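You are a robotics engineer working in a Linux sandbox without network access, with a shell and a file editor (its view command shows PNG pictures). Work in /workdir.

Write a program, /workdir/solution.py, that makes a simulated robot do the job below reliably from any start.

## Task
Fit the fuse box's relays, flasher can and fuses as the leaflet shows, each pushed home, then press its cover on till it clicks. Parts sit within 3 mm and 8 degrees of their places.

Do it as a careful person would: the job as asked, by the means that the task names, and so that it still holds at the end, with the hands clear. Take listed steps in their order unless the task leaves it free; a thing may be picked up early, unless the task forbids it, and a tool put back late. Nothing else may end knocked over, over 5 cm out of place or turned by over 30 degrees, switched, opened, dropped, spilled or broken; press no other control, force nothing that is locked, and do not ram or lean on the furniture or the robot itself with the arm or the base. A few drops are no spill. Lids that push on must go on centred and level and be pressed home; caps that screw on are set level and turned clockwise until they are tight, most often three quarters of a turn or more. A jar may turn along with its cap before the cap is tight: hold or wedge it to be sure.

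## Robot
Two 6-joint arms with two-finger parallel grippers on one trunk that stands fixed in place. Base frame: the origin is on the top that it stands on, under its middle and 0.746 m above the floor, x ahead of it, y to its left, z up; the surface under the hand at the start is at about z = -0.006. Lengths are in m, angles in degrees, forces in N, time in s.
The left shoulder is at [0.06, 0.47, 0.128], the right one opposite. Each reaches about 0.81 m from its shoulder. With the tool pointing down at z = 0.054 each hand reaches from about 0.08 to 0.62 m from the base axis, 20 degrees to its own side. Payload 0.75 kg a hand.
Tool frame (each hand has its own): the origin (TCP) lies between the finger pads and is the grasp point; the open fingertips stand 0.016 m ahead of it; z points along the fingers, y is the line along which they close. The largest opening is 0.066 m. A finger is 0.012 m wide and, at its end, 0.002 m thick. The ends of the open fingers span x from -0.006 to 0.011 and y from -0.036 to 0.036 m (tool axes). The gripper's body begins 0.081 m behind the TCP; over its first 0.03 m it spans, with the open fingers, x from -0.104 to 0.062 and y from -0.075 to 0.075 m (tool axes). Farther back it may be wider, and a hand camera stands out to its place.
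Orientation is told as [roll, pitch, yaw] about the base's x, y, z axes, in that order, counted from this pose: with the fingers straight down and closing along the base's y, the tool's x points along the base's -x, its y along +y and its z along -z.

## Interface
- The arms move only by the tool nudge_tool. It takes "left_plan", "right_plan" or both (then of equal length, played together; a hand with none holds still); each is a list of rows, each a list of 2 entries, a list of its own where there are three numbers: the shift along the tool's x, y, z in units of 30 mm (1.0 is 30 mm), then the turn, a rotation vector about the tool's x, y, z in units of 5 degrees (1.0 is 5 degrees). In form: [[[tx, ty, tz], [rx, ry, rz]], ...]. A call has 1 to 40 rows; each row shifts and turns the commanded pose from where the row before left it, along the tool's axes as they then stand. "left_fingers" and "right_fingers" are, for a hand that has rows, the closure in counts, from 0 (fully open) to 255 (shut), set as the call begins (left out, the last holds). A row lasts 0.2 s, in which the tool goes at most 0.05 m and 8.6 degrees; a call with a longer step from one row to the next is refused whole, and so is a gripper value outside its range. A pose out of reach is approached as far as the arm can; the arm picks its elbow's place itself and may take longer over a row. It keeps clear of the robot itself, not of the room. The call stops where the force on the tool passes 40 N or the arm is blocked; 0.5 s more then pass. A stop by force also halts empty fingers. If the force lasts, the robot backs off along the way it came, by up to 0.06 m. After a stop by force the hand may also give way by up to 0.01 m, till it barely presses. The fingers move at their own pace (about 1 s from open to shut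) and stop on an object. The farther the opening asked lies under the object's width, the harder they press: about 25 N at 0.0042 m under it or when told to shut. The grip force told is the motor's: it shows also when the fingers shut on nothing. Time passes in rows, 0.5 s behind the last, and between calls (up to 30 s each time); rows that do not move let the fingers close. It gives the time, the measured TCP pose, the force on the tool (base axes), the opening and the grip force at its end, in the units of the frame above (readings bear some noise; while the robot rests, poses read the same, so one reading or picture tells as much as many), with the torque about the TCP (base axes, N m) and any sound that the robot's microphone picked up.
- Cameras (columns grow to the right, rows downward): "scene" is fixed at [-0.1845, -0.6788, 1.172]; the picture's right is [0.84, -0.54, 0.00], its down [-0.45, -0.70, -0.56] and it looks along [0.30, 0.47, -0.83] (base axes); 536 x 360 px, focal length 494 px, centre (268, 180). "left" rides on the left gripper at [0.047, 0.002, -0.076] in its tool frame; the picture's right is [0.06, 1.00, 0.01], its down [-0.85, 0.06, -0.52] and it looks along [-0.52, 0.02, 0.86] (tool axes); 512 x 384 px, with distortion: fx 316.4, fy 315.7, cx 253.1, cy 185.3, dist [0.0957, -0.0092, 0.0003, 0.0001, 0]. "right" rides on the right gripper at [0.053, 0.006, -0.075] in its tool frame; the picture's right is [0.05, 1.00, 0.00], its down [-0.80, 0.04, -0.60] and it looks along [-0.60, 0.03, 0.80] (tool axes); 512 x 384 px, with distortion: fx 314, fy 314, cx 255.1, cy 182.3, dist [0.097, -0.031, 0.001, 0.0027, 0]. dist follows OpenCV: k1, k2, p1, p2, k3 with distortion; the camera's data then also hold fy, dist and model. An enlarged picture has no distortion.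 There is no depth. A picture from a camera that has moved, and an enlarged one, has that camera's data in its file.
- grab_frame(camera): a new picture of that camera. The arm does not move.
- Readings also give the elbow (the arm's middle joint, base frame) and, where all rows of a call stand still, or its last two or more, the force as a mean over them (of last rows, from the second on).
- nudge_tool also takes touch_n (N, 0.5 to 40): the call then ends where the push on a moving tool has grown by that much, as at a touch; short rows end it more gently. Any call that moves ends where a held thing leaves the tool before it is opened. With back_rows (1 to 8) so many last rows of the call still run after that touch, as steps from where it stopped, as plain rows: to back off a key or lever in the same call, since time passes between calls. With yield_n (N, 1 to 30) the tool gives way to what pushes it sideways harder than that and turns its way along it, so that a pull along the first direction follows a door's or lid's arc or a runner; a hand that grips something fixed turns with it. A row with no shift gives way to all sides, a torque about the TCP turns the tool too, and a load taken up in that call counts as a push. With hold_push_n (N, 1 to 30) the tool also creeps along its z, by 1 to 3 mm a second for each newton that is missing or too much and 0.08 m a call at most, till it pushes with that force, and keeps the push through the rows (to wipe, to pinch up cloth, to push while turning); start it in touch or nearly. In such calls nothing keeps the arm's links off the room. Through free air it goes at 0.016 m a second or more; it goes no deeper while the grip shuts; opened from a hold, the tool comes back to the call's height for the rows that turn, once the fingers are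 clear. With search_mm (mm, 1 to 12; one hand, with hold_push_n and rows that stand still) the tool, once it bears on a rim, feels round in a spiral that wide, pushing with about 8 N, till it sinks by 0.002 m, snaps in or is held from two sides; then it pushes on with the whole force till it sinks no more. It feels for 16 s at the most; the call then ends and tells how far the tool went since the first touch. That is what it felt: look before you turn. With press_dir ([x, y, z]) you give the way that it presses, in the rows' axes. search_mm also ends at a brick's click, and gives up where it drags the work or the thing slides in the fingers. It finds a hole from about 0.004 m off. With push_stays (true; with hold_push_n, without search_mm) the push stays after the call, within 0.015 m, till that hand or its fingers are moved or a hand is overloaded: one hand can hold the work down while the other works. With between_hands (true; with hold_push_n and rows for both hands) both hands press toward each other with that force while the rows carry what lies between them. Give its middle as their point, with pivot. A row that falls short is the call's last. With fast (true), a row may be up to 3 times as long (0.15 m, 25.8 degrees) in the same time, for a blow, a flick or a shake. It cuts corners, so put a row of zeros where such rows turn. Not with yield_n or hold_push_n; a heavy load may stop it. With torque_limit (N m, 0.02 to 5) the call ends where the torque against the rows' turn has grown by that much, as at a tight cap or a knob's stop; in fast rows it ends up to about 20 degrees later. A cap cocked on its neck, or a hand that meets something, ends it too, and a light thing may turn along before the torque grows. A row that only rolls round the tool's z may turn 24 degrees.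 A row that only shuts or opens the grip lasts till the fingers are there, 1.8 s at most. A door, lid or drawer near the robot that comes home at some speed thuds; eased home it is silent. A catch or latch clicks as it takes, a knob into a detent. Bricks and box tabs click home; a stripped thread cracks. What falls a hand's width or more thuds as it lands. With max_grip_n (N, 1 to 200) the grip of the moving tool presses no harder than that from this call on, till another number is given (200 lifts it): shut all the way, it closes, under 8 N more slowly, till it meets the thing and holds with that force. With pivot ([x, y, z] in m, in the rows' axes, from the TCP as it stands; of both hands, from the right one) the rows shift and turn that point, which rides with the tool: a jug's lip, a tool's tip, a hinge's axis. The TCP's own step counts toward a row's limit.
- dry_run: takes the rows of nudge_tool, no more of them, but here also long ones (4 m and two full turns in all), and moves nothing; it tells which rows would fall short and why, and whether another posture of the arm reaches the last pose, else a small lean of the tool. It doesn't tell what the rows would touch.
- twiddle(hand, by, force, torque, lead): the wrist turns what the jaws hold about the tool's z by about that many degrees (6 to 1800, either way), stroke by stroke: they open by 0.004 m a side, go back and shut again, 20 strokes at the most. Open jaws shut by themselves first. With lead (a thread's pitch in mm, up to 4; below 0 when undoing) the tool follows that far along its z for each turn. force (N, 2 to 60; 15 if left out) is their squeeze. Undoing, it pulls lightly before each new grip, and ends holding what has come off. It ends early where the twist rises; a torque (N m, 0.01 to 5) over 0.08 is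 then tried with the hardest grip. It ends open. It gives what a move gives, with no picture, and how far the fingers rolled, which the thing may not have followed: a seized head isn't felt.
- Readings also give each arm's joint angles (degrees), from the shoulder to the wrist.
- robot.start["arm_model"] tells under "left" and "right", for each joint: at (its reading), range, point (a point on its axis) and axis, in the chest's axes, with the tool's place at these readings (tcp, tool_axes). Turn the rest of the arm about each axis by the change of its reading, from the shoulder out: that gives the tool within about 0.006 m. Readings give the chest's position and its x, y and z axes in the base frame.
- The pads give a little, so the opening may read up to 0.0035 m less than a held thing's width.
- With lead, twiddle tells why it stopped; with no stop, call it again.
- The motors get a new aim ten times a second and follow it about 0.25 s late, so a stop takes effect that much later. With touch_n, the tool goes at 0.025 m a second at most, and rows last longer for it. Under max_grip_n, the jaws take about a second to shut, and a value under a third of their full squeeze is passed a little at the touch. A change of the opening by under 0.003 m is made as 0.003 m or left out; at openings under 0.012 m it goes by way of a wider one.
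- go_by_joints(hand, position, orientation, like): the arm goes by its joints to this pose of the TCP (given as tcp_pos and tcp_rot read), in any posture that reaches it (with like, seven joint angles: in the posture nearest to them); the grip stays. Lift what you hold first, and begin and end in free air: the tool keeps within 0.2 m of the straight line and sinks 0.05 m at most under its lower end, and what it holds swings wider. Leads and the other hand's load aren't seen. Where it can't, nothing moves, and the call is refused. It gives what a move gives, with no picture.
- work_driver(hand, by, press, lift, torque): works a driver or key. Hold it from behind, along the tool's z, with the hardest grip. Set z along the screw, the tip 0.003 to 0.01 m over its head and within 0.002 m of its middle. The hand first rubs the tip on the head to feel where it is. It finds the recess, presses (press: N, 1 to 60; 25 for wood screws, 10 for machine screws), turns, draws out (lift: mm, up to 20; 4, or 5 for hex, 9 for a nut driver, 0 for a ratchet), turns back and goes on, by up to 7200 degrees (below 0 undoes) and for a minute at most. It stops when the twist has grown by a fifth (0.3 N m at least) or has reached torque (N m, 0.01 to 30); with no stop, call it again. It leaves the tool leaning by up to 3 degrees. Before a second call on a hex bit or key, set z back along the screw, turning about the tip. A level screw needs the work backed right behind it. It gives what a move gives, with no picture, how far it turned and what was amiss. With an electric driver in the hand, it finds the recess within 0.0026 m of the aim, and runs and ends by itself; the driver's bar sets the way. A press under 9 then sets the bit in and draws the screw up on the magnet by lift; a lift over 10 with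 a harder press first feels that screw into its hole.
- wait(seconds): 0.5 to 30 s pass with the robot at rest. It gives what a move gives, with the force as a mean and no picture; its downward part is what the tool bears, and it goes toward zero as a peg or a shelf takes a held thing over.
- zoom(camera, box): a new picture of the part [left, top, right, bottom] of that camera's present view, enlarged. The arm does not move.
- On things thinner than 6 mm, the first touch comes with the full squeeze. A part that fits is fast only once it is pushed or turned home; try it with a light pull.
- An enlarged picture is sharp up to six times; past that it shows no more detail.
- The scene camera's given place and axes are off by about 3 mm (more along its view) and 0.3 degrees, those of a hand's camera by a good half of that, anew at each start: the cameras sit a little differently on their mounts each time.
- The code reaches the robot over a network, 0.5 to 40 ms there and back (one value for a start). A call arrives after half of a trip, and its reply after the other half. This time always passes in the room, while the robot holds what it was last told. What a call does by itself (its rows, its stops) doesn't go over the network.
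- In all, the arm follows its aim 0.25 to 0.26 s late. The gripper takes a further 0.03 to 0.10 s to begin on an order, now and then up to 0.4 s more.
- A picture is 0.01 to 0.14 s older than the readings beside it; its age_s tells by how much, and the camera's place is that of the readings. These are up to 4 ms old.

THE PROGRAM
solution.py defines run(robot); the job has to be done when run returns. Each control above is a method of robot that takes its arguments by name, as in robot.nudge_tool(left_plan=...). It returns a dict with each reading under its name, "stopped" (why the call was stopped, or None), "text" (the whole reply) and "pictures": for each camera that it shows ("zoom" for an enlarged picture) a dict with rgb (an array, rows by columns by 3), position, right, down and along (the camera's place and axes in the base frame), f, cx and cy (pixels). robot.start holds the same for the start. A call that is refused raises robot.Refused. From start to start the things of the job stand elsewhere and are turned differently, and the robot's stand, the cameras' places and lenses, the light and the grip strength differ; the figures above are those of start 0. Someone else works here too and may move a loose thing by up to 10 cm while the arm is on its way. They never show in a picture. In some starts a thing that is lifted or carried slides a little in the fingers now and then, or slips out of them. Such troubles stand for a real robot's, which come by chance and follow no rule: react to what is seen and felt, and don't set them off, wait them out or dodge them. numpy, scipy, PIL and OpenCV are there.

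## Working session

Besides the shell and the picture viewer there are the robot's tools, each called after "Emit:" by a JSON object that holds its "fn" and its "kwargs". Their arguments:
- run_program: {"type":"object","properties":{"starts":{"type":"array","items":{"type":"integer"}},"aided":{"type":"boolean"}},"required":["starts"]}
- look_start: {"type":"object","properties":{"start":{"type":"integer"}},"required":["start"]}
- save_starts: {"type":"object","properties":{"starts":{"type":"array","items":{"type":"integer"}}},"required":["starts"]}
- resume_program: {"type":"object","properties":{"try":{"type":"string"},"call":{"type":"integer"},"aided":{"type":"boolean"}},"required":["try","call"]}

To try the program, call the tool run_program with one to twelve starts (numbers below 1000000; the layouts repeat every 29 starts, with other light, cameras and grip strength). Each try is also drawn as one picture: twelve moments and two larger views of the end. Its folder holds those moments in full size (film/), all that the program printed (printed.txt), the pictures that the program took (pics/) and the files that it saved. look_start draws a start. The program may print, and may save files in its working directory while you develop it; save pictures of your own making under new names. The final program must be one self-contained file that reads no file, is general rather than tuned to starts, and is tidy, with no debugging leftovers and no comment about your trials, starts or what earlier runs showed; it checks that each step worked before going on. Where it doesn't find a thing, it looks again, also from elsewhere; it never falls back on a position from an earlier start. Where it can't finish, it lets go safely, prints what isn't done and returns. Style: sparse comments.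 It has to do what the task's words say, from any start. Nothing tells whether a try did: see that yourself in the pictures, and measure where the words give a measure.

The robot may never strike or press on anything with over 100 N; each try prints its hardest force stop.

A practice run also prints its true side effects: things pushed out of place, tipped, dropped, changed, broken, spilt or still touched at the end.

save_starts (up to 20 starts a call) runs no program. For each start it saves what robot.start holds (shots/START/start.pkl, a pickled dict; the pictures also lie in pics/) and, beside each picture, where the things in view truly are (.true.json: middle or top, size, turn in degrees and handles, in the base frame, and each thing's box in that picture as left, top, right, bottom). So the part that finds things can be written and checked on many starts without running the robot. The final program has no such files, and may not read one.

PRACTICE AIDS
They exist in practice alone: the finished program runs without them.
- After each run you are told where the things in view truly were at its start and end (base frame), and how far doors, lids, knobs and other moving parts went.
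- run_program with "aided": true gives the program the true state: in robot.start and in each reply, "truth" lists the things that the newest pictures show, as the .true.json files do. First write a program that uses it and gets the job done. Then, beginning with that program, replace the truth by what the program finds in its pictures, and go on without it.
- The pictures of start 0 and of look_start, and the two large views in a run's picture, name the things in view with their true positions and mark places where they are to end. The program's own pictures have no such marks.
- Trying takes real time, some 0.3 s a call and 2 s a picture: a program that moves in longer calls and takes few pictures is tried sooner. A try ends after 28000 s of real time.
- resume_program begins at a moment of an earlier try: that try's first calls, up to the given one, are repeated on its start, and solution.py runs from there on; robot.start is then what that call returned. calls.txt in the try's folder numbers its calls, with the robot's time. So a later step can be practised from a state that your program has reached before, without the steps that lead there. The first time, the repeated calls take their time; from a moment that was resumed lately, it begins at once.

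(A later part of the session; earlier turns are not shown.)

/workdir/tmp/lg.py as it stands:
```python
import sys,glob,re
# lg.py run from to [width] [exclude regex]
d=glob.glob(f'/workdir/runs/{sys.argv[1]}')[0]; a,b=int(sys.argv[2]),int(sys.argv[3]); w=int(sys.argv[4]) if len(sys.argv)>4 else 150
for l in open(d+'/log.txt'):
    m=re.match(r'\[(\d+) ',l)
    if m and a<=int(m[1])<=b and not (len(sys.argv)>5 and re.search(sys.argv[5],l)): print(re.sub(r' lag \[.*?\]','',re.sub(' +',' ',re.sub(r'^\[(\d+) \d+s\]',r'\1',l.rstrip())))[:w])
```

Emit:
{"fn": "run_program", "kwargs": {"starts": [319,320,321,322,323,324,325,326,327,328,329,330], "aided": true}}

```text
start 319: the program ran to its end; ended at 1450 s after 1047 calls; force stops 0; side effects: none; picture: runs/033_start319/film.png
truly, at the start (base frame, m): fuse box middle [0.269, -0.13, 0.008], turned -94.0 degrees; red fuse middle [0.408, 0.042, -0.002], turned 113.0 degrees; yellow fuse middle [0.109, 0.145, -0.002], turned 111.0 degrees; yellow fuse middle [0.316, 0.254, -0.002], turned 178.0 degrees; green fuse middle [0.17, 0.113, -0.002], turned -174.0 degrees; blue fuse middle [0.221, 0.186, -0.002], turned -77.0 degrees; orange fuse middle [0.291, 0.068, 0.017], turned 87.0 degrees; green fuse middle [0.494, 0.106, -0.002], turned 166.0 degrees; yellow fuse middle [0.127, -0.173, -0.002], turned -174.0 degrees; orange fuse middle [0.132, 0.061, -0.002], turned 162.0 degrees; black relay middle [0.043, -0.194, 0.007], turned -157.0 degrees; white relay middle [0.417, -0.281, 0.007], turned -8.0 degrees; black relay middle [0.035, -0.265, 0.007], turned -142.0 degrees; flasher can middle [0.138, -0.079, 0.008], turned 124.0 degrees; black relay middle [0.356, -0.3, 0.007], turned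 -153.0 degrees; fuse box cover middle [0.401, -0.122, 0.023], turned 86.0 degrees
truly, at the end (base frame, m): fuse box middle [0.265, -0.134, 0.008], turned -94.0 degrees; red fuse middle [0.249, -0.053, 0.027], turned -94.0 degrees; yellow fuse middle [0.247, -0.093, 0.027], turned -94.0 degrees; green fuse middle [0.245, -0.113, 0.027], turned -94.0 degrees; blue fuse middle [0.243, -0.132, 0.027], turned -94.0 degrees; orange fuse middle [0.238, -0.212, 0.027], turned 86.0 degrees; green fuse middle [0.24, -0.172, 0.027], turned -94.0 degrees; yellow fuse middle [0.239, -0.192, 0.027], turned -94.0 degrees; orange fuse middle [0.242, -0.152, 0.027], turned -94.0 degrees; white relay middle [0.291, -0.098, 0.03], turned 86.0 degrees; black relay middle [0.283, -0.211, 0.029], turned 86.0 degrees; flasher can middle [0.287, -0.173, 0.032], turned 86.0 degrees; black relay middle [0.289, -0.136, 0.029], turned 86.0 degrees; fuse box cover middle [0.265, -0.134, 0.043], turned -94.0 degrees; routing fork middle [0.275, 0.407, 0.029], turned -138.0 degrees; green connector holder middle [0.32, 0.358, 0.021], turned -48.0 degrees
Setback: the relay isn't where it lay.
Setback: the fuse slid in the fingers.
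Setback: the fuse slid in the fingers.
Setback: the fuse slid in the fingers.
Done: all parts are pushed home and the cover has clicked on.

start 320: the program ran to its end; ended at 922 s after 633 calls; force stops 0; side effects: none; picture: runs/033_start320/film.png
truly, at the start (base frame, m): fuse box middle [0.231, -0.01, 0.015], turned -93.0 degrees; red fuse middle [0.471, 0.079, 0.004], turned -34.0 degrees; yellow fuse middle [0.124, 0.34, 0.004], turned -57.0 degrees; yellow fuse middle [0.413, 0.105, 0.004], turned -134.0 degrees; green fuse middle [0.303, 0.295, 0.004], turned 125.0 degrees; blue fuse middle [0.311, 0.108, 0.004], turned -113.0 degrees; orange fuse middle [0.18, 0.198, 0.004], turned -78.0 degrees; green fuse middle [0.419, 0.336, 0.004], turned -107.0 degrees; yellow fuse middle [0.126, 0.261, 0.004], turned 104.0 degrees; orange fuse middle [0.437, 0.213, 0.004], turned -151.0 degrees; black relay middle [0.072, -0.298, 0.014], turned 67.0 degrees; white relay middle [0.095, -0.15, 0.014], turned 72.0 degrees; black relay middle [0.03, -0.16, 0.014], turned -110.0 degrees; flasher can middle [0.101, -0.077, 0.014], turned -134.0 degrees; fuse box cover middle [0.395, -0.046, 0.03], turned 76.0 degrees; fuse block middle [0.298, 0.203, 0.01], turned -101.0 degrees
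truly, at the end (base frame, m): fuse box middle [0.23, -0.013, 0.015], turned -93.0 degrees; red fuse middle [0.211, 0.071, 0.034], turned 87.0 degrees; yellow fuse middle [0.21, 0.03, 0.034], turned -93.0 degrees; green fuse middle [0.208, 0.009, 0.034], turned -93.0 degrees; blue fuse middle [0.207, -0.011, 0.034], turned -93.0 degrees; green fuse middle [0.205, -0.053, 0.034], turned -93.0 degrees; yellow fuse middle [0.21, 0.051, 0.034], turned -93.0 degrees; orange fuse middle [0.206, -0.032, 0.034], turned -93.0 degrees; black relay middle [0.258, 0.065, 0.037], turned -93.0 degrees; white relay middle [0.256, 0.025, 0.037], turned -93.0 degrees; black relay middle [0.254, -0.014, 0.036], turned -93.0 degrees; flasher can middle [0.252, -0.053, 0.039], turned 87.0 degrees; black relay middle [0.25, -0.093, 0.037], turned 87.0 degrees; fuse box cover middle [0.23, -0.013, 0.051], turned -93.0 degrees; routing fork middle [0.313, 0.431, 0.038], turned -90.0 degrees; black connector holder middle [0.313, 0.485, 0.029], turned 0.0 degrees
Done: all parts are pushed home and the cover has clicked on.

start 321: the program ran to its end; ended at 1025 s after 762 calls; force stops 0; side effects: none; picture: runs/033_start321/film.png
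truly, at the start (base frame, m): fuse box middle [0.27, -0.031, 0.009], turned -98.0 degrees; red fuse middle [0.115, 0.083, -0.002], turned -79.0 degrees; yellow fuse middle [0.109, -0.02, -0.002], turned 33.0 degrees; yellow fuse middle [0.03, 0.108, -0.002], turned -147.0 degrees; green fuse middle [0.432, 0.172, -0.002], turned 61.0 degrees; blue fuse middle [0.104, 0.158, -0.002], turned -79.0 degrees; orange fuse middle [0.387, 0.111, -0.002], turned -100.0 degrees; green fuse middle [0.193, 0.301, -0.002], turned -50.0 degrees; yellow fuse middle [0.371, 0.25, -0.002], turned -135.0 degrees; orange fuse middle [0.325, 0.341, -0.002], turned 13.0 degrees; black relay middle [0.049, -0.21, 0.008], turned 159.0 degrees; white relay middle [0.134, 0.031, 0.008], turned 15.0 degrees; black relay middle [0.437, -0.261, 0.008], turned -92.0 degrees; flasher can middle [0.251, -0.343, 0.009], turned 136.0 degrees; black relay middle [0.415, -0.325, 0.008], turned 111.0 degrees; fuse box cover middle [0.396, -0.042, 0.025], turned -101.0 degrees
truly, at the end (base frame, m): fuse box middle [0.268, -0.038, 0.009], turned -97.0 degrees; red fuse middle [0.256, 0.048, 0.029], turned -97.0 degrees; yellow fuse middle [0.237, -0.097, 0.029], turned 83.0 degrees; yellow fuse middle [0.25, 0.007, 0.03], turned 83.0 degrees; green fuse middle [0.247, -0.014, 0.03], turned 83.0 degrees; blue fuse middle [0.244, -0.035, 0.029], turned 83.0 degrees; orange fuse middle [0.242, -0.056, 0.029], turned 83.0 degrees; green fuse middle [0.24, -0.076, 0.029], turned 83.0 degrees; yellow fuse middle [0.252, 0.027, 0.029], turned 83.0 degrees; orange fuse middle [0.234, -0.118, 0.029], turned 83.0 degrees; black relay middle [0.293, -0.041, 0.032], turned 83.0 degrees; white relay middle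 [0.298, -0.002, 0.032], turned 83.0 degrees; black relay middle [0.302, 0.038, 0.032], turned -97.0 degrees; flasher can middle [0.287, -0.081, 0.034], turned 83.0 degrees; black relay middle [0.281, -0.12, 0.032], turned -97.0 degrees; fuse box cover middle [0.268, -0.038, 0.046], turned 83.0 degrees
Setback: the fuse slid in the fingers.
Done: all parts are pushed home and the cover has clicked on.

start 322: the program ran to its end; ended at 952 s after 704 calls; force stops 0; side effects: none; picture: runs/033_start322/film.png
truly, at the start (base frame, m): fuse box middle [0.275, -0.058, 0.012], turned -93.0 degrees; red fuse middle [0.276, 0.338, 0.001], turned 41.0 degrees; yellow fuse middle [0.365, 0.281, 0.001], turned 146.0 degrees; yellow fuse middle [0.209, 0.056, 0.001], turned -24.0 degrees; green fuse middle [0.121, 0.016, 0.001], turned 104.0 degrees; blue fuse middle [0.146, 0.057, 0.001], turned -27.0 degrees; orange fuse middle [0.434, 0.161, 0.001], turned -24.0 degrees; green fuse middle [0.512, 0.149, 0.001], turned 174.0 degrees; yellow fuse middle [0.181, -0.093, 0.001], turned -175.0 degrees; orange fuse middle [0.455, 0.101, 0.001], turned -129.0 degrees; black relay middle [0.148, -0.144, 0.011], turned 108.0 degrees; white relay middle [0.044, -0.197, 0.011], turned 78.0 degrees; black relay middle [0.445, -0.189, 0.011], turned -167.0 degrees; flasher can middle [0.254, -0.324, 0.011], turned -72.0 degrees; black relay middle [0.131, -0.054, 0.011], turned 143.0 degrees; fuse box cover middle [0.407, -0.053, 0.027], turned -105.0 degrees
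truly, at the end (base frame, m): fuse box middle [0.274, -0.061, 0.012], turned -93.0 degrees; red fuse middle [0.256, 0.019, 0.03], turned -93.0 degrees; yellow fuse middle [0.255, -0.001, 0.031], turned 87.0 degrees; yellow fuse middle [0.254, -0.02, 0.03], turned 87.0 degrees; green fuse middle [0.249, -0.099, 0.031], turned 87.0 degrees; blue fuse middle [0.252, -0.06, 0.03], turned 87.0 degrees; orange fuse middle [0.248, -0.139, 0.031], turned 87.0 degrees; green fuse middle [0.253, -0.04, 0.03], turned 87.0 degrees; orange fuse middle [0.251, -0.08, 0.031], turned 87.0 degrees; black relay middle [0.301, 0.013, 0.033], turned 87.0 degrees; white relay middle [0.298, -0.025, 0.033], turned -93.0 degrees; black relay middle [0.293, -0.137, 0.033], turned 87.0 degrees; flasher can middle [0.295, -0.1, 0.036], turned 87.0 degrees; black relay middle [0.297, -0.062, 0.033], turned 87.0 degrees; fuse box cover middle [0.274, -0.061, 0.046], turned 87.0 degrees; routing fork middle [0.355, 0.35, 0.033], turned -74.0 degrees
Setback: the fuse isn't where it lay.
Done: all parts are pushed home and the cover has clicked on.

start 323: the program ran to its end; ended at 885 s after 650 calls; force stops 0; side effects: none; picture: runs/033_start323/film.png
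truly, at the start (base frame, m): fuse box middle [0.206, -0.023, 0.007], turned 2.0 degrees; red fuse middle [0.285, 0.241, -0.004], turned -159.0 degrees; yellow fuse middle [0.122, -0.157, -0.004], turned -116.0 degrees; yellow fuse middle [0.364, 0.14, -0.004], turned -140.0 degrees; green fuse middle [0.494, 0.134, -0.004], turned 77.0 degrees; blue fuse middle [0.379, 0.076, -0.004], turned -84.0 degrees; orange fuse middle [0.156, 0.16, -0.004], turned 8.0 degrees; green fuse middle [0.149, 0.263, -0.004], turned -106.0 degrees; yellow fuse middle [0.372, 0.229, -0.004], turned 76.0 degrees; orange fuse middle [0.134, 0.089, -0.004], turned -116.0 degrees; black relay middle [0.373, -0.424, 0.006], turned 73.0 degrees; white relay middle [0.317, -0.139, 0.006], turned -46.0 degrees; black relay middle [0.126, -0.269, 0.006], turned -69.0 degrees; flasher can middle [0.363, -0.343, 0.006], turned -80.0 degrees; black relay middle [0.479, -0.231, 0.006], turned 66.0 degrees; fuse box cover middle [0.398, -0.062, 0.023], turned -79.0 degrees
truly, at the end (base frame, m): fuse box middle [0.203, -0.024, 0.007], turned 2.0 degrees; red fuse middle [0.12, -0.05, 0.027], turned -178.0 degrees; yellow fuse middle [0.266, -0.045, 0.027], turned 2.0 degrees; yellow fuse middle [0.162, -0.048, 0.027], turned 2.0 degrees; green fuse middle [0.245, -0.046, 0.027], turned 2.0 degrees; blue fuse middle [0.203, -0.047, 0.027], turned 2.0 degrees; orange fuse middle [0.224, -0.046, 0.027], turned 2.0 degrees; green fuse middle [0.183, -0.048, 0.027], turned 2.0 degrees; yellow fuse middle [0.141, -0.049, 0.027], turned -178.0 degrees; orange fuse middle [0.286, -0.044, 0.027], turned 2.0 degrees; black relay middle [0.281, 0.003, 0.029], turned 2.0 degrees; white relay middle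 [0.162, 0.0, 0.029], turned -178.0 degrees; black relay middle [0.123, -0.001, 0.029], turned -178.0 degrees; flasher can middle [0.241, 0.002, 0.032], turned 2.0 degrees; black relay middle [0.202, 0.001, 0.029], turned 2.0 degrees; fuse box cover middle [0.203, -0.024, 0.043], turned -178.0 degrees
Done: all parts are pushed home and the cover has clicked on.

start 324: the program ran to its end; ended at 1044 s after 757 calls; force stops 0; side effects: none; picture: runs/033_start324/film.png
truly, at the start (base frame, m): fuse box middle [0.257, -0.015, 0.006], turned -89.0 degrees; red fuse middle [0.464, 0.111, -0.005], turned -102.0 degrees; yellow fuse middle [0.386, 0.149, -0.005], turned -101.0 degrees; yellow fuse middle [0.212, 0.278, -0.005], turned -5.0 degrees; green fuse middle [0.489, 0.025, -0.005], turned -80.0 degrees; blue fuse middle [0.333, 0.354, -0.005], turned 89.0 degrees; orange fuse middle [0.259, 0.28, -0.005], turned 112.0 degrees; green fuse middle [0.116, 0.163, -0.005], turned 102.0 degrees; yellow fuse middle [0.451, 0.196, -0.005], turned -74.0 degrees; orange fuse middle [0.199, 0.153, -0.005], turned 32.0 degrees; black relay middle [0.418, -0.221, 0.005], turned 135.0 degrees; white relay middle [0.034, -0.27, 0.005], turned -12.0 degrees; black relay middle [0.132, -0.002, 0.005], turned -155.0 degrees; flasher can middle [0.127, -0.128, 0.005], turned 3.0 degrees; black relay middle [0.367, -0.275, 0.005], turned -96.0 degrees; fuse box cover middle [0.394, -0.024, 0.021], turned -88.0 degrees
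truly, at the end (base frame, m): fuse box middle [0.254, -0.025, 0.006], turned -88.0 degrees; red fuse middle [0.229, 0.055, 0.025], turned -88.0 degrees; yellow fuse middle [0.23, 0.035, 0.025], turned -88.0 degrees; yellow fuse middle [0.234, -0.085, 0.025], turned -88.0 degrees; green fuse middle [0.231, -0.005, 0.025], turned 92.0 degrees; blue fuse middle [0.232, -0.025, 0.024], turned -88.0 degrees; orange fuse middle [0.235, -0.105, 0.024], turned 92.0 degrees; green fuse middle [0.233, -0.065, 0.025], turned -88.0 degrees; yellow fuse middle [0.23, 0.015, 0.025], turned -88.0 degrees; orange fuse middle [0.232, -0.045, 0.025], turned -88.0 degrees; black relay middle [0.278, -0.024, 0.027], turned -88.0 degrees; white relay middle [0.276, 0.014, 0.027], turned -88.0 degrees; black relay middle [0.275, 0.052, 0.027], turned -88.0 degrees; flasher can middle [0.28, -0.062, 0.029], turned -88.0 degrees; black relay middle [0.28, -0.1, 0.027], turned 92.0 degrees; fuse box cover middle [0.254, -0.025, 0.04], turned 92.0 degrees
Setback: the fuse isn't where it lay.
Done: all parts are pushed home and the cover has clicked on.

start 325: the program ran to its end; ended at 890 s after 658 calls; force stops 0; side effects: none; picture: runs/033_start325/film.png
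truly, at the start (base frame, m): fuse box middle [0.201, 0.002, 0.01], turned -148.0 degrees; red fuse middle [0.47, 0.133, -0.001], turned -174.0 degrees; yellow fuse middle [0.496, 0.057, -0.001], turned -44.0 degrees; yellow fuse middle [0.068, 0.138, -0.001], turned -81.0 degrees; green fuse middle [0.278, 0.26, -0.001], turned -108.0 degrees; blue fuse middle [0.41, 0.125, -0.001], turned 116.0 degrees; orange fuse middle [0.385, 0.256, -0.001], turned -59.0 degrees; green fuse middle [0.493, -0.097, -0.001], turned 50.0 degrees; yellow fuse middle [0.182, 0.183, -0.001], turned 48.0 degrees; orange fuse middle [0.466, 0.262, -0.001], turned -116.0 degrees; black relay middle [0.464, -0.171, 0.009], turned 18.0 degrees; white relay middle [0.103, -0.139, 0.009], turned 32.0 degrees; black relay middle [0.012, -0.13, 0.009], turned -35.0 degrees; flasher can middle [0.293, -0.323, 0.009], turned 173.0 degrees; black relay middle [0.377, -0.187, 0.009], turned -166.0 degrees; fuse box cover middle [0.39, -0.055, 0.025], turned -95.0 degrees
truly, at the end (base frame, m): fuse box middle [0.201, 0.003, 0.01], turned -148.0 degrees; red fuse middle [0.257, 0.062, 0.028], turned -148.0 degrees; yellow fuse middle [0.14, -0.01, 0.028], turned -148.0 degrees; yellow fuse middle [0.223, 0.041, 0.028], turned -148.0 degrees; green fuse middle [0.207, 0.031, 0.028], turned -148.0 degrees; blue fuse middle [0.19, 0.021, 0.028], turned -148.0 degrees; orange fuse middle [0.173, 0.011, 0.028], turned -148.0 degrees; green fuse middle [0.156, 0.001, 0.028], turned 32.0 degrees; yellow fuse middle [0.24, 0.052, 0.028], turned -148.0 degrees; orange fuse middle [0.123, -0.02, 0.029], turned -148.0 degrees; black relay middle [0.277, 0.022, 0.03], turned -148.0 degrees; white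 relay middle [0.245, 0.003, 0.031], turned -148.0 degrees; black relay middle [0.213, -0.017, 0.03], turned -148.0 degrees; flasher can middle [0.181, -0.037, 0.033], turned -148.0 degrees; black relay middle [0.149, -0.056, 0.031], turned -148.0 degrees; fuse box cover middle [0.201, 0.003, 0.044], turned 31.0 degrees
Done: all parts are pushed home and the cover has clicked on.

start 326: the program ran to its end; ended at 1211 s after 909 calls; force stops 0; side effects: none; picture: runs/033_start326/film.png
truly, at the start (base frame, m): fuse box middle [0.258, -0.102, 0.008], turned -87.0 degrees; red fuse middle [0.384, 0.157, -0.003], turned -176.0 degrees; yellow fuse middle [0.323, 0.048, -0.003], turned -5.0 degrees; yellow fuse middle [0.088, -0.073, -0.003], turned -80.0 degrees; green fuse middle [0.398, 0.104, -0.003], turned -15.0 degrees; blue fuse middle [0.166, -0.022, -0.003], turned -14.0 degrees; orange fuse middle [0.328, 0.239, -0.003], turned -88.0 degrees; green fuse middle [0.398, 0.209, -0.003], turned -38.0 degrees; yellow fuse middle [0.102, 0.131, -0.003], turned 127.0 degrees; orange fuse middle [0.116, 0.191, -0.003], turned 12.0 degrees; black relay middle [0.037, -0.223, 0.007], turned -105.0 degrees; white relay middle [0.423, -0.204, 0.007], turned -26.0 degrees; black relay middle [0.287, -0.403, 0.007], turned 29.0 degrees; flasher can middle [0.143, -0.129, 0.007], turned 40.0 degrees; black relay middle [0.074, -0.162, 0.007], turned 48.0 degrees; fuse box cover middle [0.428, -0.045, 0.023], turned -92.0 degrees
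truly, at the end (base frame, m): fuse box middle [0.259, -0.101, 0.008], turned -87.0 degrees; red fuse middle [0.232, -0.023, 0.027], turned -87.0 degrees; yellow fuse middle [0.234, -0.043, 0.027], turned -87.0 degrees; yellow fuse middle [0.235, -0.063, 0.027], turned 93.0 degrees; green fuse middle [0.239, -0.142, 0.027], turned 93.0 degrees; blue fuse middle [0.237, -0.103, 0.027], turned -87.0 degrees; orange fuse middle [0.242, -0.182, 0.027], turned -87.0 degrees; green fuse middle [0.236, -0.083, 0.027], turned 93.0 degrees; yellow fuse middle [0.24, -0.162, 0.027], turned 93.0 degrees; orange fuse middle [0.238, -0.122, 0.027], turned -87.0 degrees; black relay middle [0.287, -0.175, 0.029], turned 93.0 degrees; white relay middle [0.28, -0.062, 0.029], turned 93.0 degrees; black relay middle [0.283, -0.1, 0.029], turned 93.0 degrees; flasher can middle [0.285, -0.138, 0.032], turned 93.0 degrees; black relay middle [0.277, -0.024, 0.029], turned -87.0 degrees; fuse box cover middle [0.259, -0.101, 0.042], turned 93.0 degrees
Setback: stopped in row 4 (left hand): the held thing left the tool.
Done: all parts are pushed home and the cover has clicked on.

start 327: the program ran to its end; ended at 1034 s after 765 calls; force stops 0; side effects: none; picture: runs/033_start327/film.png
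truly, at the start (base frame, m): fuse box middle [0.251, 0.018, 0.013], turned -102.0 degrees; red fuse middle [0.29, 0.321, 0.002], turned 167.0 degrees; yellow fuse middle [0.467, 0.072, 0.002], turned 175.0 degrees; yellow fuse middle [0.231, 0.284, 0.002], turned -104.0 degrees; green fuse middle [0.132, 0.045, 0.002], turned -123.0 degrees; blue fuse middle [0.069, 0.169, 0.002], turned 76.0 degrees; orange fuse middle [0.489, 0.248, 0.002], turned 18.0 degrees; green fuse middle [0.351, 0.306, 0.002], turned 9.0 degrees; yellow fuse middle [0.459, -0.057, 0.002], turned 42.0 degrees; orange fuse middle [0.408, 0.257, 0.002], turned 33.0 degrees; black relay middle [0.093, -0.141, 0.012], turned -138.0 degrees; black relay middle [0.141, -0.04, 0.012], turned 90.0 degrees; flasher can middle [0.206, -0.308, 0.012], turned 86.0 degrees; black relay middle [0.404, -0.15, 0.012], turned 148.0 degrees; fuse box cover middle [0.371, -0.001, 0.029], turned -103.0 degrees; relay block middle [0.221, -0.199, 0.008], turned -101.0 degrees
truly, at the end (base frame, m): fuse box middle [0.249, 0.016, 0.013], turned -102.0 degrees; red fuse middle [0.243, 0.101, 0.032], turned 78.0 degrees; yellow fuse middle [0.214, -0.04, 0.033], turned 78.0 degrees; green fuse middle [0.23, 0.04, 0.032], turned -102.0 degrees; blue fuse middle [0.226, 0.02, 0.033], turned 78.0 degrees; orange fuse middle [0.223, 0.0, 0.032], turned 78.0 degrees; green fuse middle [0.218, -0.02, 0.032], turned 78.0 degrees; yellow fuse middle [0.234, 0.061, 0.032], turned -102.0 degrees; orange fuse middle [0.21, -0.06, 0.032], turned 78.0 degrees; black relay middle [0.288, 0.088, 0.035], turned -102.0 degrees; white relay middle [0.28, 0.049, 0.035], turned -102.0 degrees; black relay middle [0.272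, 0.011, 0.035], turned -102.0 degrees; flasher can middle [0.265, -0.028, 0.037], turned -102.0 degrees; black relay middle [0.257, -0.066, 0.035], turned 78.0 degrees; fuse box cover middle [0.249, 0.016, 0.049], turned 78.0 degrees; routing fork middle [0.378, 0.46, 0.036], turned -100.0 degrees
Done: all parts are pushed home and the cover has clicked on.

start 328: the program ran to its end; ended at 898 s after 654 calls; force stops 0; side effects: none; picture: runs/033_start328/film.png
truly, at the start (base frame, m): fuse box middle [0.25, -0.016, 0.01], turned -82.0 degrees; red fuse middle [0.055, 0.093, -0.001], turned 22.0 degrees; yellow fuse middle [0.386, 0.181, -0.001], turned 119.0 degrees; yellow fuse middle [0.451, -0.003, -0.001], turned -148.0 degrees; green fuse middle [0.16, -0.044, -0.001], turned -46.0 degrees; blue fuse middle [0.161, -0.147, -0.001], turned 119.0 degrees; orange fuse middle [0.144, 0.087, -0.001], turned -36.0 degrees; green fuse middle [0.442, 0.089, -0.001], turned -1.0 degrees; yellow fuse middle [0.385, 0.233, -0.001], turned 63.0 degrees; orange fuse middle [0.384, 0.295, -0.001], turned 73.0 degrees; black relay middle [0.379, -0.27, 0.009], turned -47.0 degrees; white relay middle [0.284, -0.336, 0.009], turned 166.0 degrees; black relay middle [0.478, -0.091, 0.009], turned -123.0 degrees; flasher can middle [0.204, -0.294, 0.009], turned -34.0 degrees; black relay middle [0.138, -0.241, 0.009], turned -46.0 degrees; fuse box cover middle [0.363, 0.014, 0.025], turned -81.0 degrees
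truly, at the end (base frame, m): fuse box middle [0.249, -0.016, 0.01], turned -81.0 degrees; red fuse middle [0.215, 0.059, 0.029], turned -81.0 degrees; yellow fuse middle [0.221, 0.02, 0.028], turned -81.0 degrees; yellow fuse middle [0.218, 0.039, 0.028], turned 99.0 degrees; green fuse middle [0.233, -0.059, 0.028], turned -81.0 degrees; blue fuse middle [0.227, -0.019, 0.029], turned 99.0 degrees; orange fuse middle [0.239, -0.098, 0.028], turned -81.0 degrees; green fuse middle [0.224, 0.0, 0.029], turned -81.0 degrees; yellow fuse middle [0.236, -0.078, 0.029], turned -81.0 degrees; orange fuse middle [0.231, -0.039, 0.029], turned -81.0 degrees; black relay middle [0.283, -0.087, 0.031], turned 99.0 degrees; white relay middle [0.266, 0.025, 0.031], turned -81.0 degrees; black relay middle [0.26, 0.062, 0.031], turned -81.0 degrees; flasher can middle [0.277, -0.05, 0.033], turned -81.0 degrees; black relay middle [0.271, -0.013, 0.031], turned -81.0 degrees; fuse box cover middle [0.249, -0.016, 0.044], turned 99.0 degrees
Done: all parts are pushed home and the cover has clicked on.

start 329: the program ran to its end; ended at 977 s after 696 calls; force stops 0; side effects: none; picture: runs/033_start329/film.png
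truly, at the start (base frame, m): fuse box middle [0.301, -0.145, 0.008], turned -75.0 degrees; red fuse middle [0.171, -0.057, -0.002], turned 17.0 degrees; yellow fuse middle [0.403, 0.129, -0.002], turned 139.0 degrees; yellow fuse middle [0.26, 0.002, -0.002], turned 67.0 degrees; green fuse middle [0.416, 0.197, -0.002], turned 41.0 degrees; blue fuse middle [0.149, 0.099, -0.002], turned 49.0 degrees; orange fuse middle [0.4, 0.037, -0.002], turned -53.0 degrees; green fuse middle [0.191, 0.178, -0.002], turned -178.0 degrees; yellow fuse middle [0.117, -0.136, -0.002], turned -177.0 degrees; orange fuse middle [0.239, 0.232, -0.002], turned 139.0 degrees; black relay middle [0.176, -0.117, 0.007], turned 154.0 degrees; white relay middle [0.154, -0.256, 0.007], turned -172.0 degrees; black relay middle [0.358, -0.43, 0.007], turned -116.0 degrees; flasher can middle [0.505, -0.141, 0.008], turned 137.0 degrees; black relay middle [0.488, -0.332, 0.007], turned 68.0 degrees; fuse box cover middle [0.414, -0.102, 0.023], turned -81.0 degrees
truly, at the end (base frame, m): fuse box middle [0.299, -0.143, 0.008], turned -75.0 degrees; red fuse middle [0.257, -0.073, 0.027], turned -75.0 degrees; yellow fuse middle [0.293, -0.205, 0.027], turned -75.0 degrees; green fuse middle [0.273, -0.129, 0.027], turned -75.0 degrees; blue fuse middle [0.278, -0.148, 0.027], turned -75.0 degrees; orange fuse middle [0.283, -0.167, 0.027], turned -75.0 degrees; green fuse middle [0.288, -0.186, 0.027], turned -75.0 degrees; yellow fuse middle [0.268, -0.11, 0.027], turned -75.0 degrees; orange fuse middle [0.299, -0.224, 0.027], turned -75.0 degrees; black relay middle [0.321, -0.136, 0.029], turned 105.0 degrees; white relay middle [0.311, -0.1, 0.029], turned 105.0 degrees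; black relay middle [0.341, -0.208, 0.029], turned 105.0 degrees; flasher can middle [0.331, -0.173, 0.032], turned 105.0 degrees; black relay middle [0.301, -0.064, 0.029], turned 105.0 degrees; fuse box cover middle [0.299, -0.143, 0.042], turned 105.0 degrees; corner post middle [0.271, 0.366, 0.031], turned -95.0 degrees
Setback: the relay isn't where it lay.
Done: all parts are pushed home and the cover has clicked on.

start 330: the program ran to its end; ended at 1134 s after 781 calls; force stops 0; side effects: none; picture: runs/033_start330/film.png
truly, at the start (base frame, m): fuse box middle [0.231, -0.014, 0.012], turned -100.0 degrees; red fuse middle [0.11, 0.158, 0.001], turned 80.0 degrees; yellow fuse middle [0.389, 0.022, 0.001], turned -101.0 degrees; yellow fuse middle [0.272, 0.301, 0.001], turned -70.0 degrees; green fuse middle [0.153, 0.227, 0.001], turned 25.0 degrees; blue fuse middle [0.322, -0.051, 0.001], turned 14.0 degrees; orange fuse middle [0.112, -0.045, 0.001], turned 70.0 degrees; green fuse middle [0.335, 0.019, 0.001], turned 2.0 degrees; yellow fuse middle [0.466, 0.06, 0.001], turned 92.0 degrees; orange fuse middle [0.442, 0.227, 0.001], turned -170.0 degrees; black relay middle [0.053, -0.168, 0.011], turned -125.0 degrees; white relay middle [0.365, -0.303, 0.011], turned 49.0 degrees; black relay middle [0.202, -0.37, 0.011], turned -114.0 degrees; flasher can middle [0.147, -0.34, 0.011], turned -87.0 degrees; black relay middle [0.153, 0.08, 0.011], turned 118.0 degrees; fuse box cover middle [0.398, -0.134, 0.027], turned -107.0 degrees
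truly, at the end (base frame, m): fuse box middle [0.215, -0.044, 0.012], turned -99.0 degrees; red fuse middle [0.206, 0.041, 0.031], turned -99.0 degrees; yellow fuse middle [0.183, -0.101, 0.031], turned -99.0 degrees; yellow fuse middle [0.203, 0.021, 0.031], turned -99.0 degrees; green fuse middle [0.196, -0.02, 0.031], turned -99.0 degrees; blue fuse middle [0.192, -0.04, 0.031], turned 81.0 degrees; orange fuse middle [0.189, -0.061, 0.031], turned 81.0 degrees; green fuse middle [0.186, -0.081, 0.031], turned -99.0 degrees; yellow fuse middle [0.199, 0.0, 0.031], turned -99.0 degrees; orange fuse middle [0.18, -0.122, 0.031], turned -99.0 degrees; black relay middle [0.239, -0.048, 0.033], turned -99.0 degrees; white relay middle [0.245, -0.009, 0.034], turned -99.0 degrees; black relay middle [0.226, -0.125, 0.033], turned 81.0 degrees; flasher can middle [0.234, -0.087, 0.036], turned -99.0 degrees; black relay middle [0.252, 0.029, 0.033], turned -99.0 degrees; fuse box cover middle [0.215, -0.044, 0.047], turned -99.0 degrees
Setback: the box moved while it was being measured.
Done: all parts are pushed home and the cover has clicked on.
```

```bash
cd /workdir && ls runs/033_start330 | head; python tmp/lg.py 033_start330 0 80 170 'xxxx' | head -60; sed -n '/^def calibrate/,/^def [a-z_]*(.*):$/p' src/f_box.py | head -90
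```

```text
calls.txt
cp201.pkl
cp241.pkl
cp282.pkl
cp324.pkl
cp374.pkl
cp411.pkl
cp448.pkl
cp485.pkl
cp522.pkl
2 v001 2 find box 0.88
5 v002 5 calib 0.93 [3.48 0.71]
7 v003 7 calib 0.87 [3.91 0.51]
9 v004 9 calib 0.89 [4.94 0.72]
11 v005 11 calib 0.90 [0.25 0.52]
13 v006 13 calib 0.89 [1.51 0.26]
15 v007 15 calib 0.84 [1.63 0.34]
17 v008 17 calib 0.89 [29.89 1.1 ]
19 v009 19 calib 0.70 [12.05 3.4 ]
22 v010 22 calib 0.84 [46.28 5.1 ]
24 v011 24 calib 0.80 [6.64 3.71]
26 v012 26 calib 0.88 [6.81 1.65]
28 v013 28 calib 0.79 [7.11 1.01]
30 v014 30 calib 0.89 [7.98 1.86]
32 v015 32 calib 0.77 [2.59 0.96]
34 v016 34 calib 0.81 [11.22 1.42]
36 v017 36 calib 0.89 [2.17 0.95]
36 SETBACK the box moved while it was being measured
41 v018 41 find box 0.92
43 v019 43 calib 0.93 [4.32 0.84]
45 v020 45 calib 0.85 [5.32 0.54]
47 v021 47 calib 0.88 [3.68 0.71]
47 travel attempts 43
50 v022 50 calib 0.87 [3.25 0.36]
52 v023 52 calib 0.91 [2.87 1.16]
54 v024 54 calib 0.83 [1.52 0.33]
56 v025 56 calib 0.89 [0.18 0.76]
58 v026 58 calib 0.95 [0.33 0.35]
61 v027 61 calib 0.88 [17.82 5.14]
63 v028 63 calib 0.85 [1.8 0.66]
65 v029 65 calib 0.85 [4.27 0.36]
65 travel attempts 4
67 v030 67 calib 0.89 [4.68 0.69]
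69 v031 69 calib 0.88 [1.56 0.68]
71 v032 71 calib 0.93 [0.8 0.27]
73 v033 73 calib 0.82 [1.09 1.01]
75 v034 75 calib 0.80 [0.72 0.56]
75 calib [-4.93 12.84 -7.08 -0.3 -0.02 -0.78 2.46] [-0.89 0.88 -0.32 4.39 2.16 0.35 0.7 1.51 0.54 -0.05 -0.21 -0.12] [-0.97 0.28 0.03 4.45 -0.42 -0.21 -1.68 -0.15 -2.85 0
77 v035 77 sheet 0.85
79 v036 79 plan 0.82
79 plan [('r', 256, 4, 32), ('r', 80, 4, 86), ('r', 262, 2, 32), ('c', 203, 2, 82), ('r', 240, 2, 33), ('f', 5, 61, 76), ('f', 49, 68, 82), ('f', 49, 68, 82), ('f', 140, 
79 search [ 0.22 -0.04] 1 0 {'can', 'fuse', 'relay', 'cover'}
def calibrate(room, arms, box):
    arm, view, fit = find_box(room, arms, box)
    box.T = fit.T
    calibration = Calibration(arms, box)
    calibration.add(arm, view, fit)
    for arm in (arm, arm.other):
        room.park(arm.other)
        pool = np.vstack([room.viewpoints(arm, box.T[:3, 3], distance, sight_lines((0, 25, 45)), -0.25)
                          for distance in (0.2, 0.25, 0.31)])
        roll = np.radians(pool[:, 5])
        traits = np.c_[pool[:, :5] * [2, 1, 0.7, 1, 1], 35 * np.cos(roll), 35 * np.sin(roll)]
        chosen = [norm(traits - traits.mean(0)).argmin()]
        while len(chosen) < min(13, len(pool)):
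            chosen.append(norm(traits[:, None] - traits[chosen]).min(1).argmax())
        good = 0
        for k in chosen[:1] + sorted(chosen[1:8], key=lambda k: pool[k, 5]) + chosen[8:]:
            room.travel(arm, pool[k], WIDE)
            view = arm.look(np.r_[box.corners(), apply(arm.tool, [Y * 0.04, -Y * 0.04])], 0.03 if good < 2 else 0.008)
            fit = box.match(view, 0.06, range(-12, 13, 3)) if good < 2 else box.match(view, 0.015, (-2, 0, 2))
            show(view, [(box.shape(), fit.T)], f"calib {fit.score:.2f} {np.array(apart(fit.T, box.T)) * [1000, 1]}")  #dbg
            if fit.score > 0.62:
                calibration.add(arm, view, fit)
                good += 1
            if good == 8:
                break
        if good < 4:
            raise Trouble(f"the {arm.side} hand's camera doesn't make out the box")
    if (norm(calibration.misfit(calibration.x)[:len(calibration.sightings), :2]) > 6).sum() > 1:
        raise Trouble("the box moved while it was being measured")
    box.seen = box.T
    room.table = box.T[2, 3] - BOX_HEIGHT * box.scale * MM
    log("calib", calibration.x[:7], calibration.x[7:19], calibration.x[19:], "worst", np.sort(norm(calibration.misfit(calibration.x)[:len(calibration.sightings), :2]))[-4:], "rms", calibration.misfit(calibration.x)[:len(calibration.sightings)].std(0), len(calibration.fingers), calibration.misfit(calibration.x)[len(calibration.sightings):].std(0), "box", box.T[:3, 3] * 1000, heading(box.T[:, 0]), box.scale, room.table)  #dbg
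```

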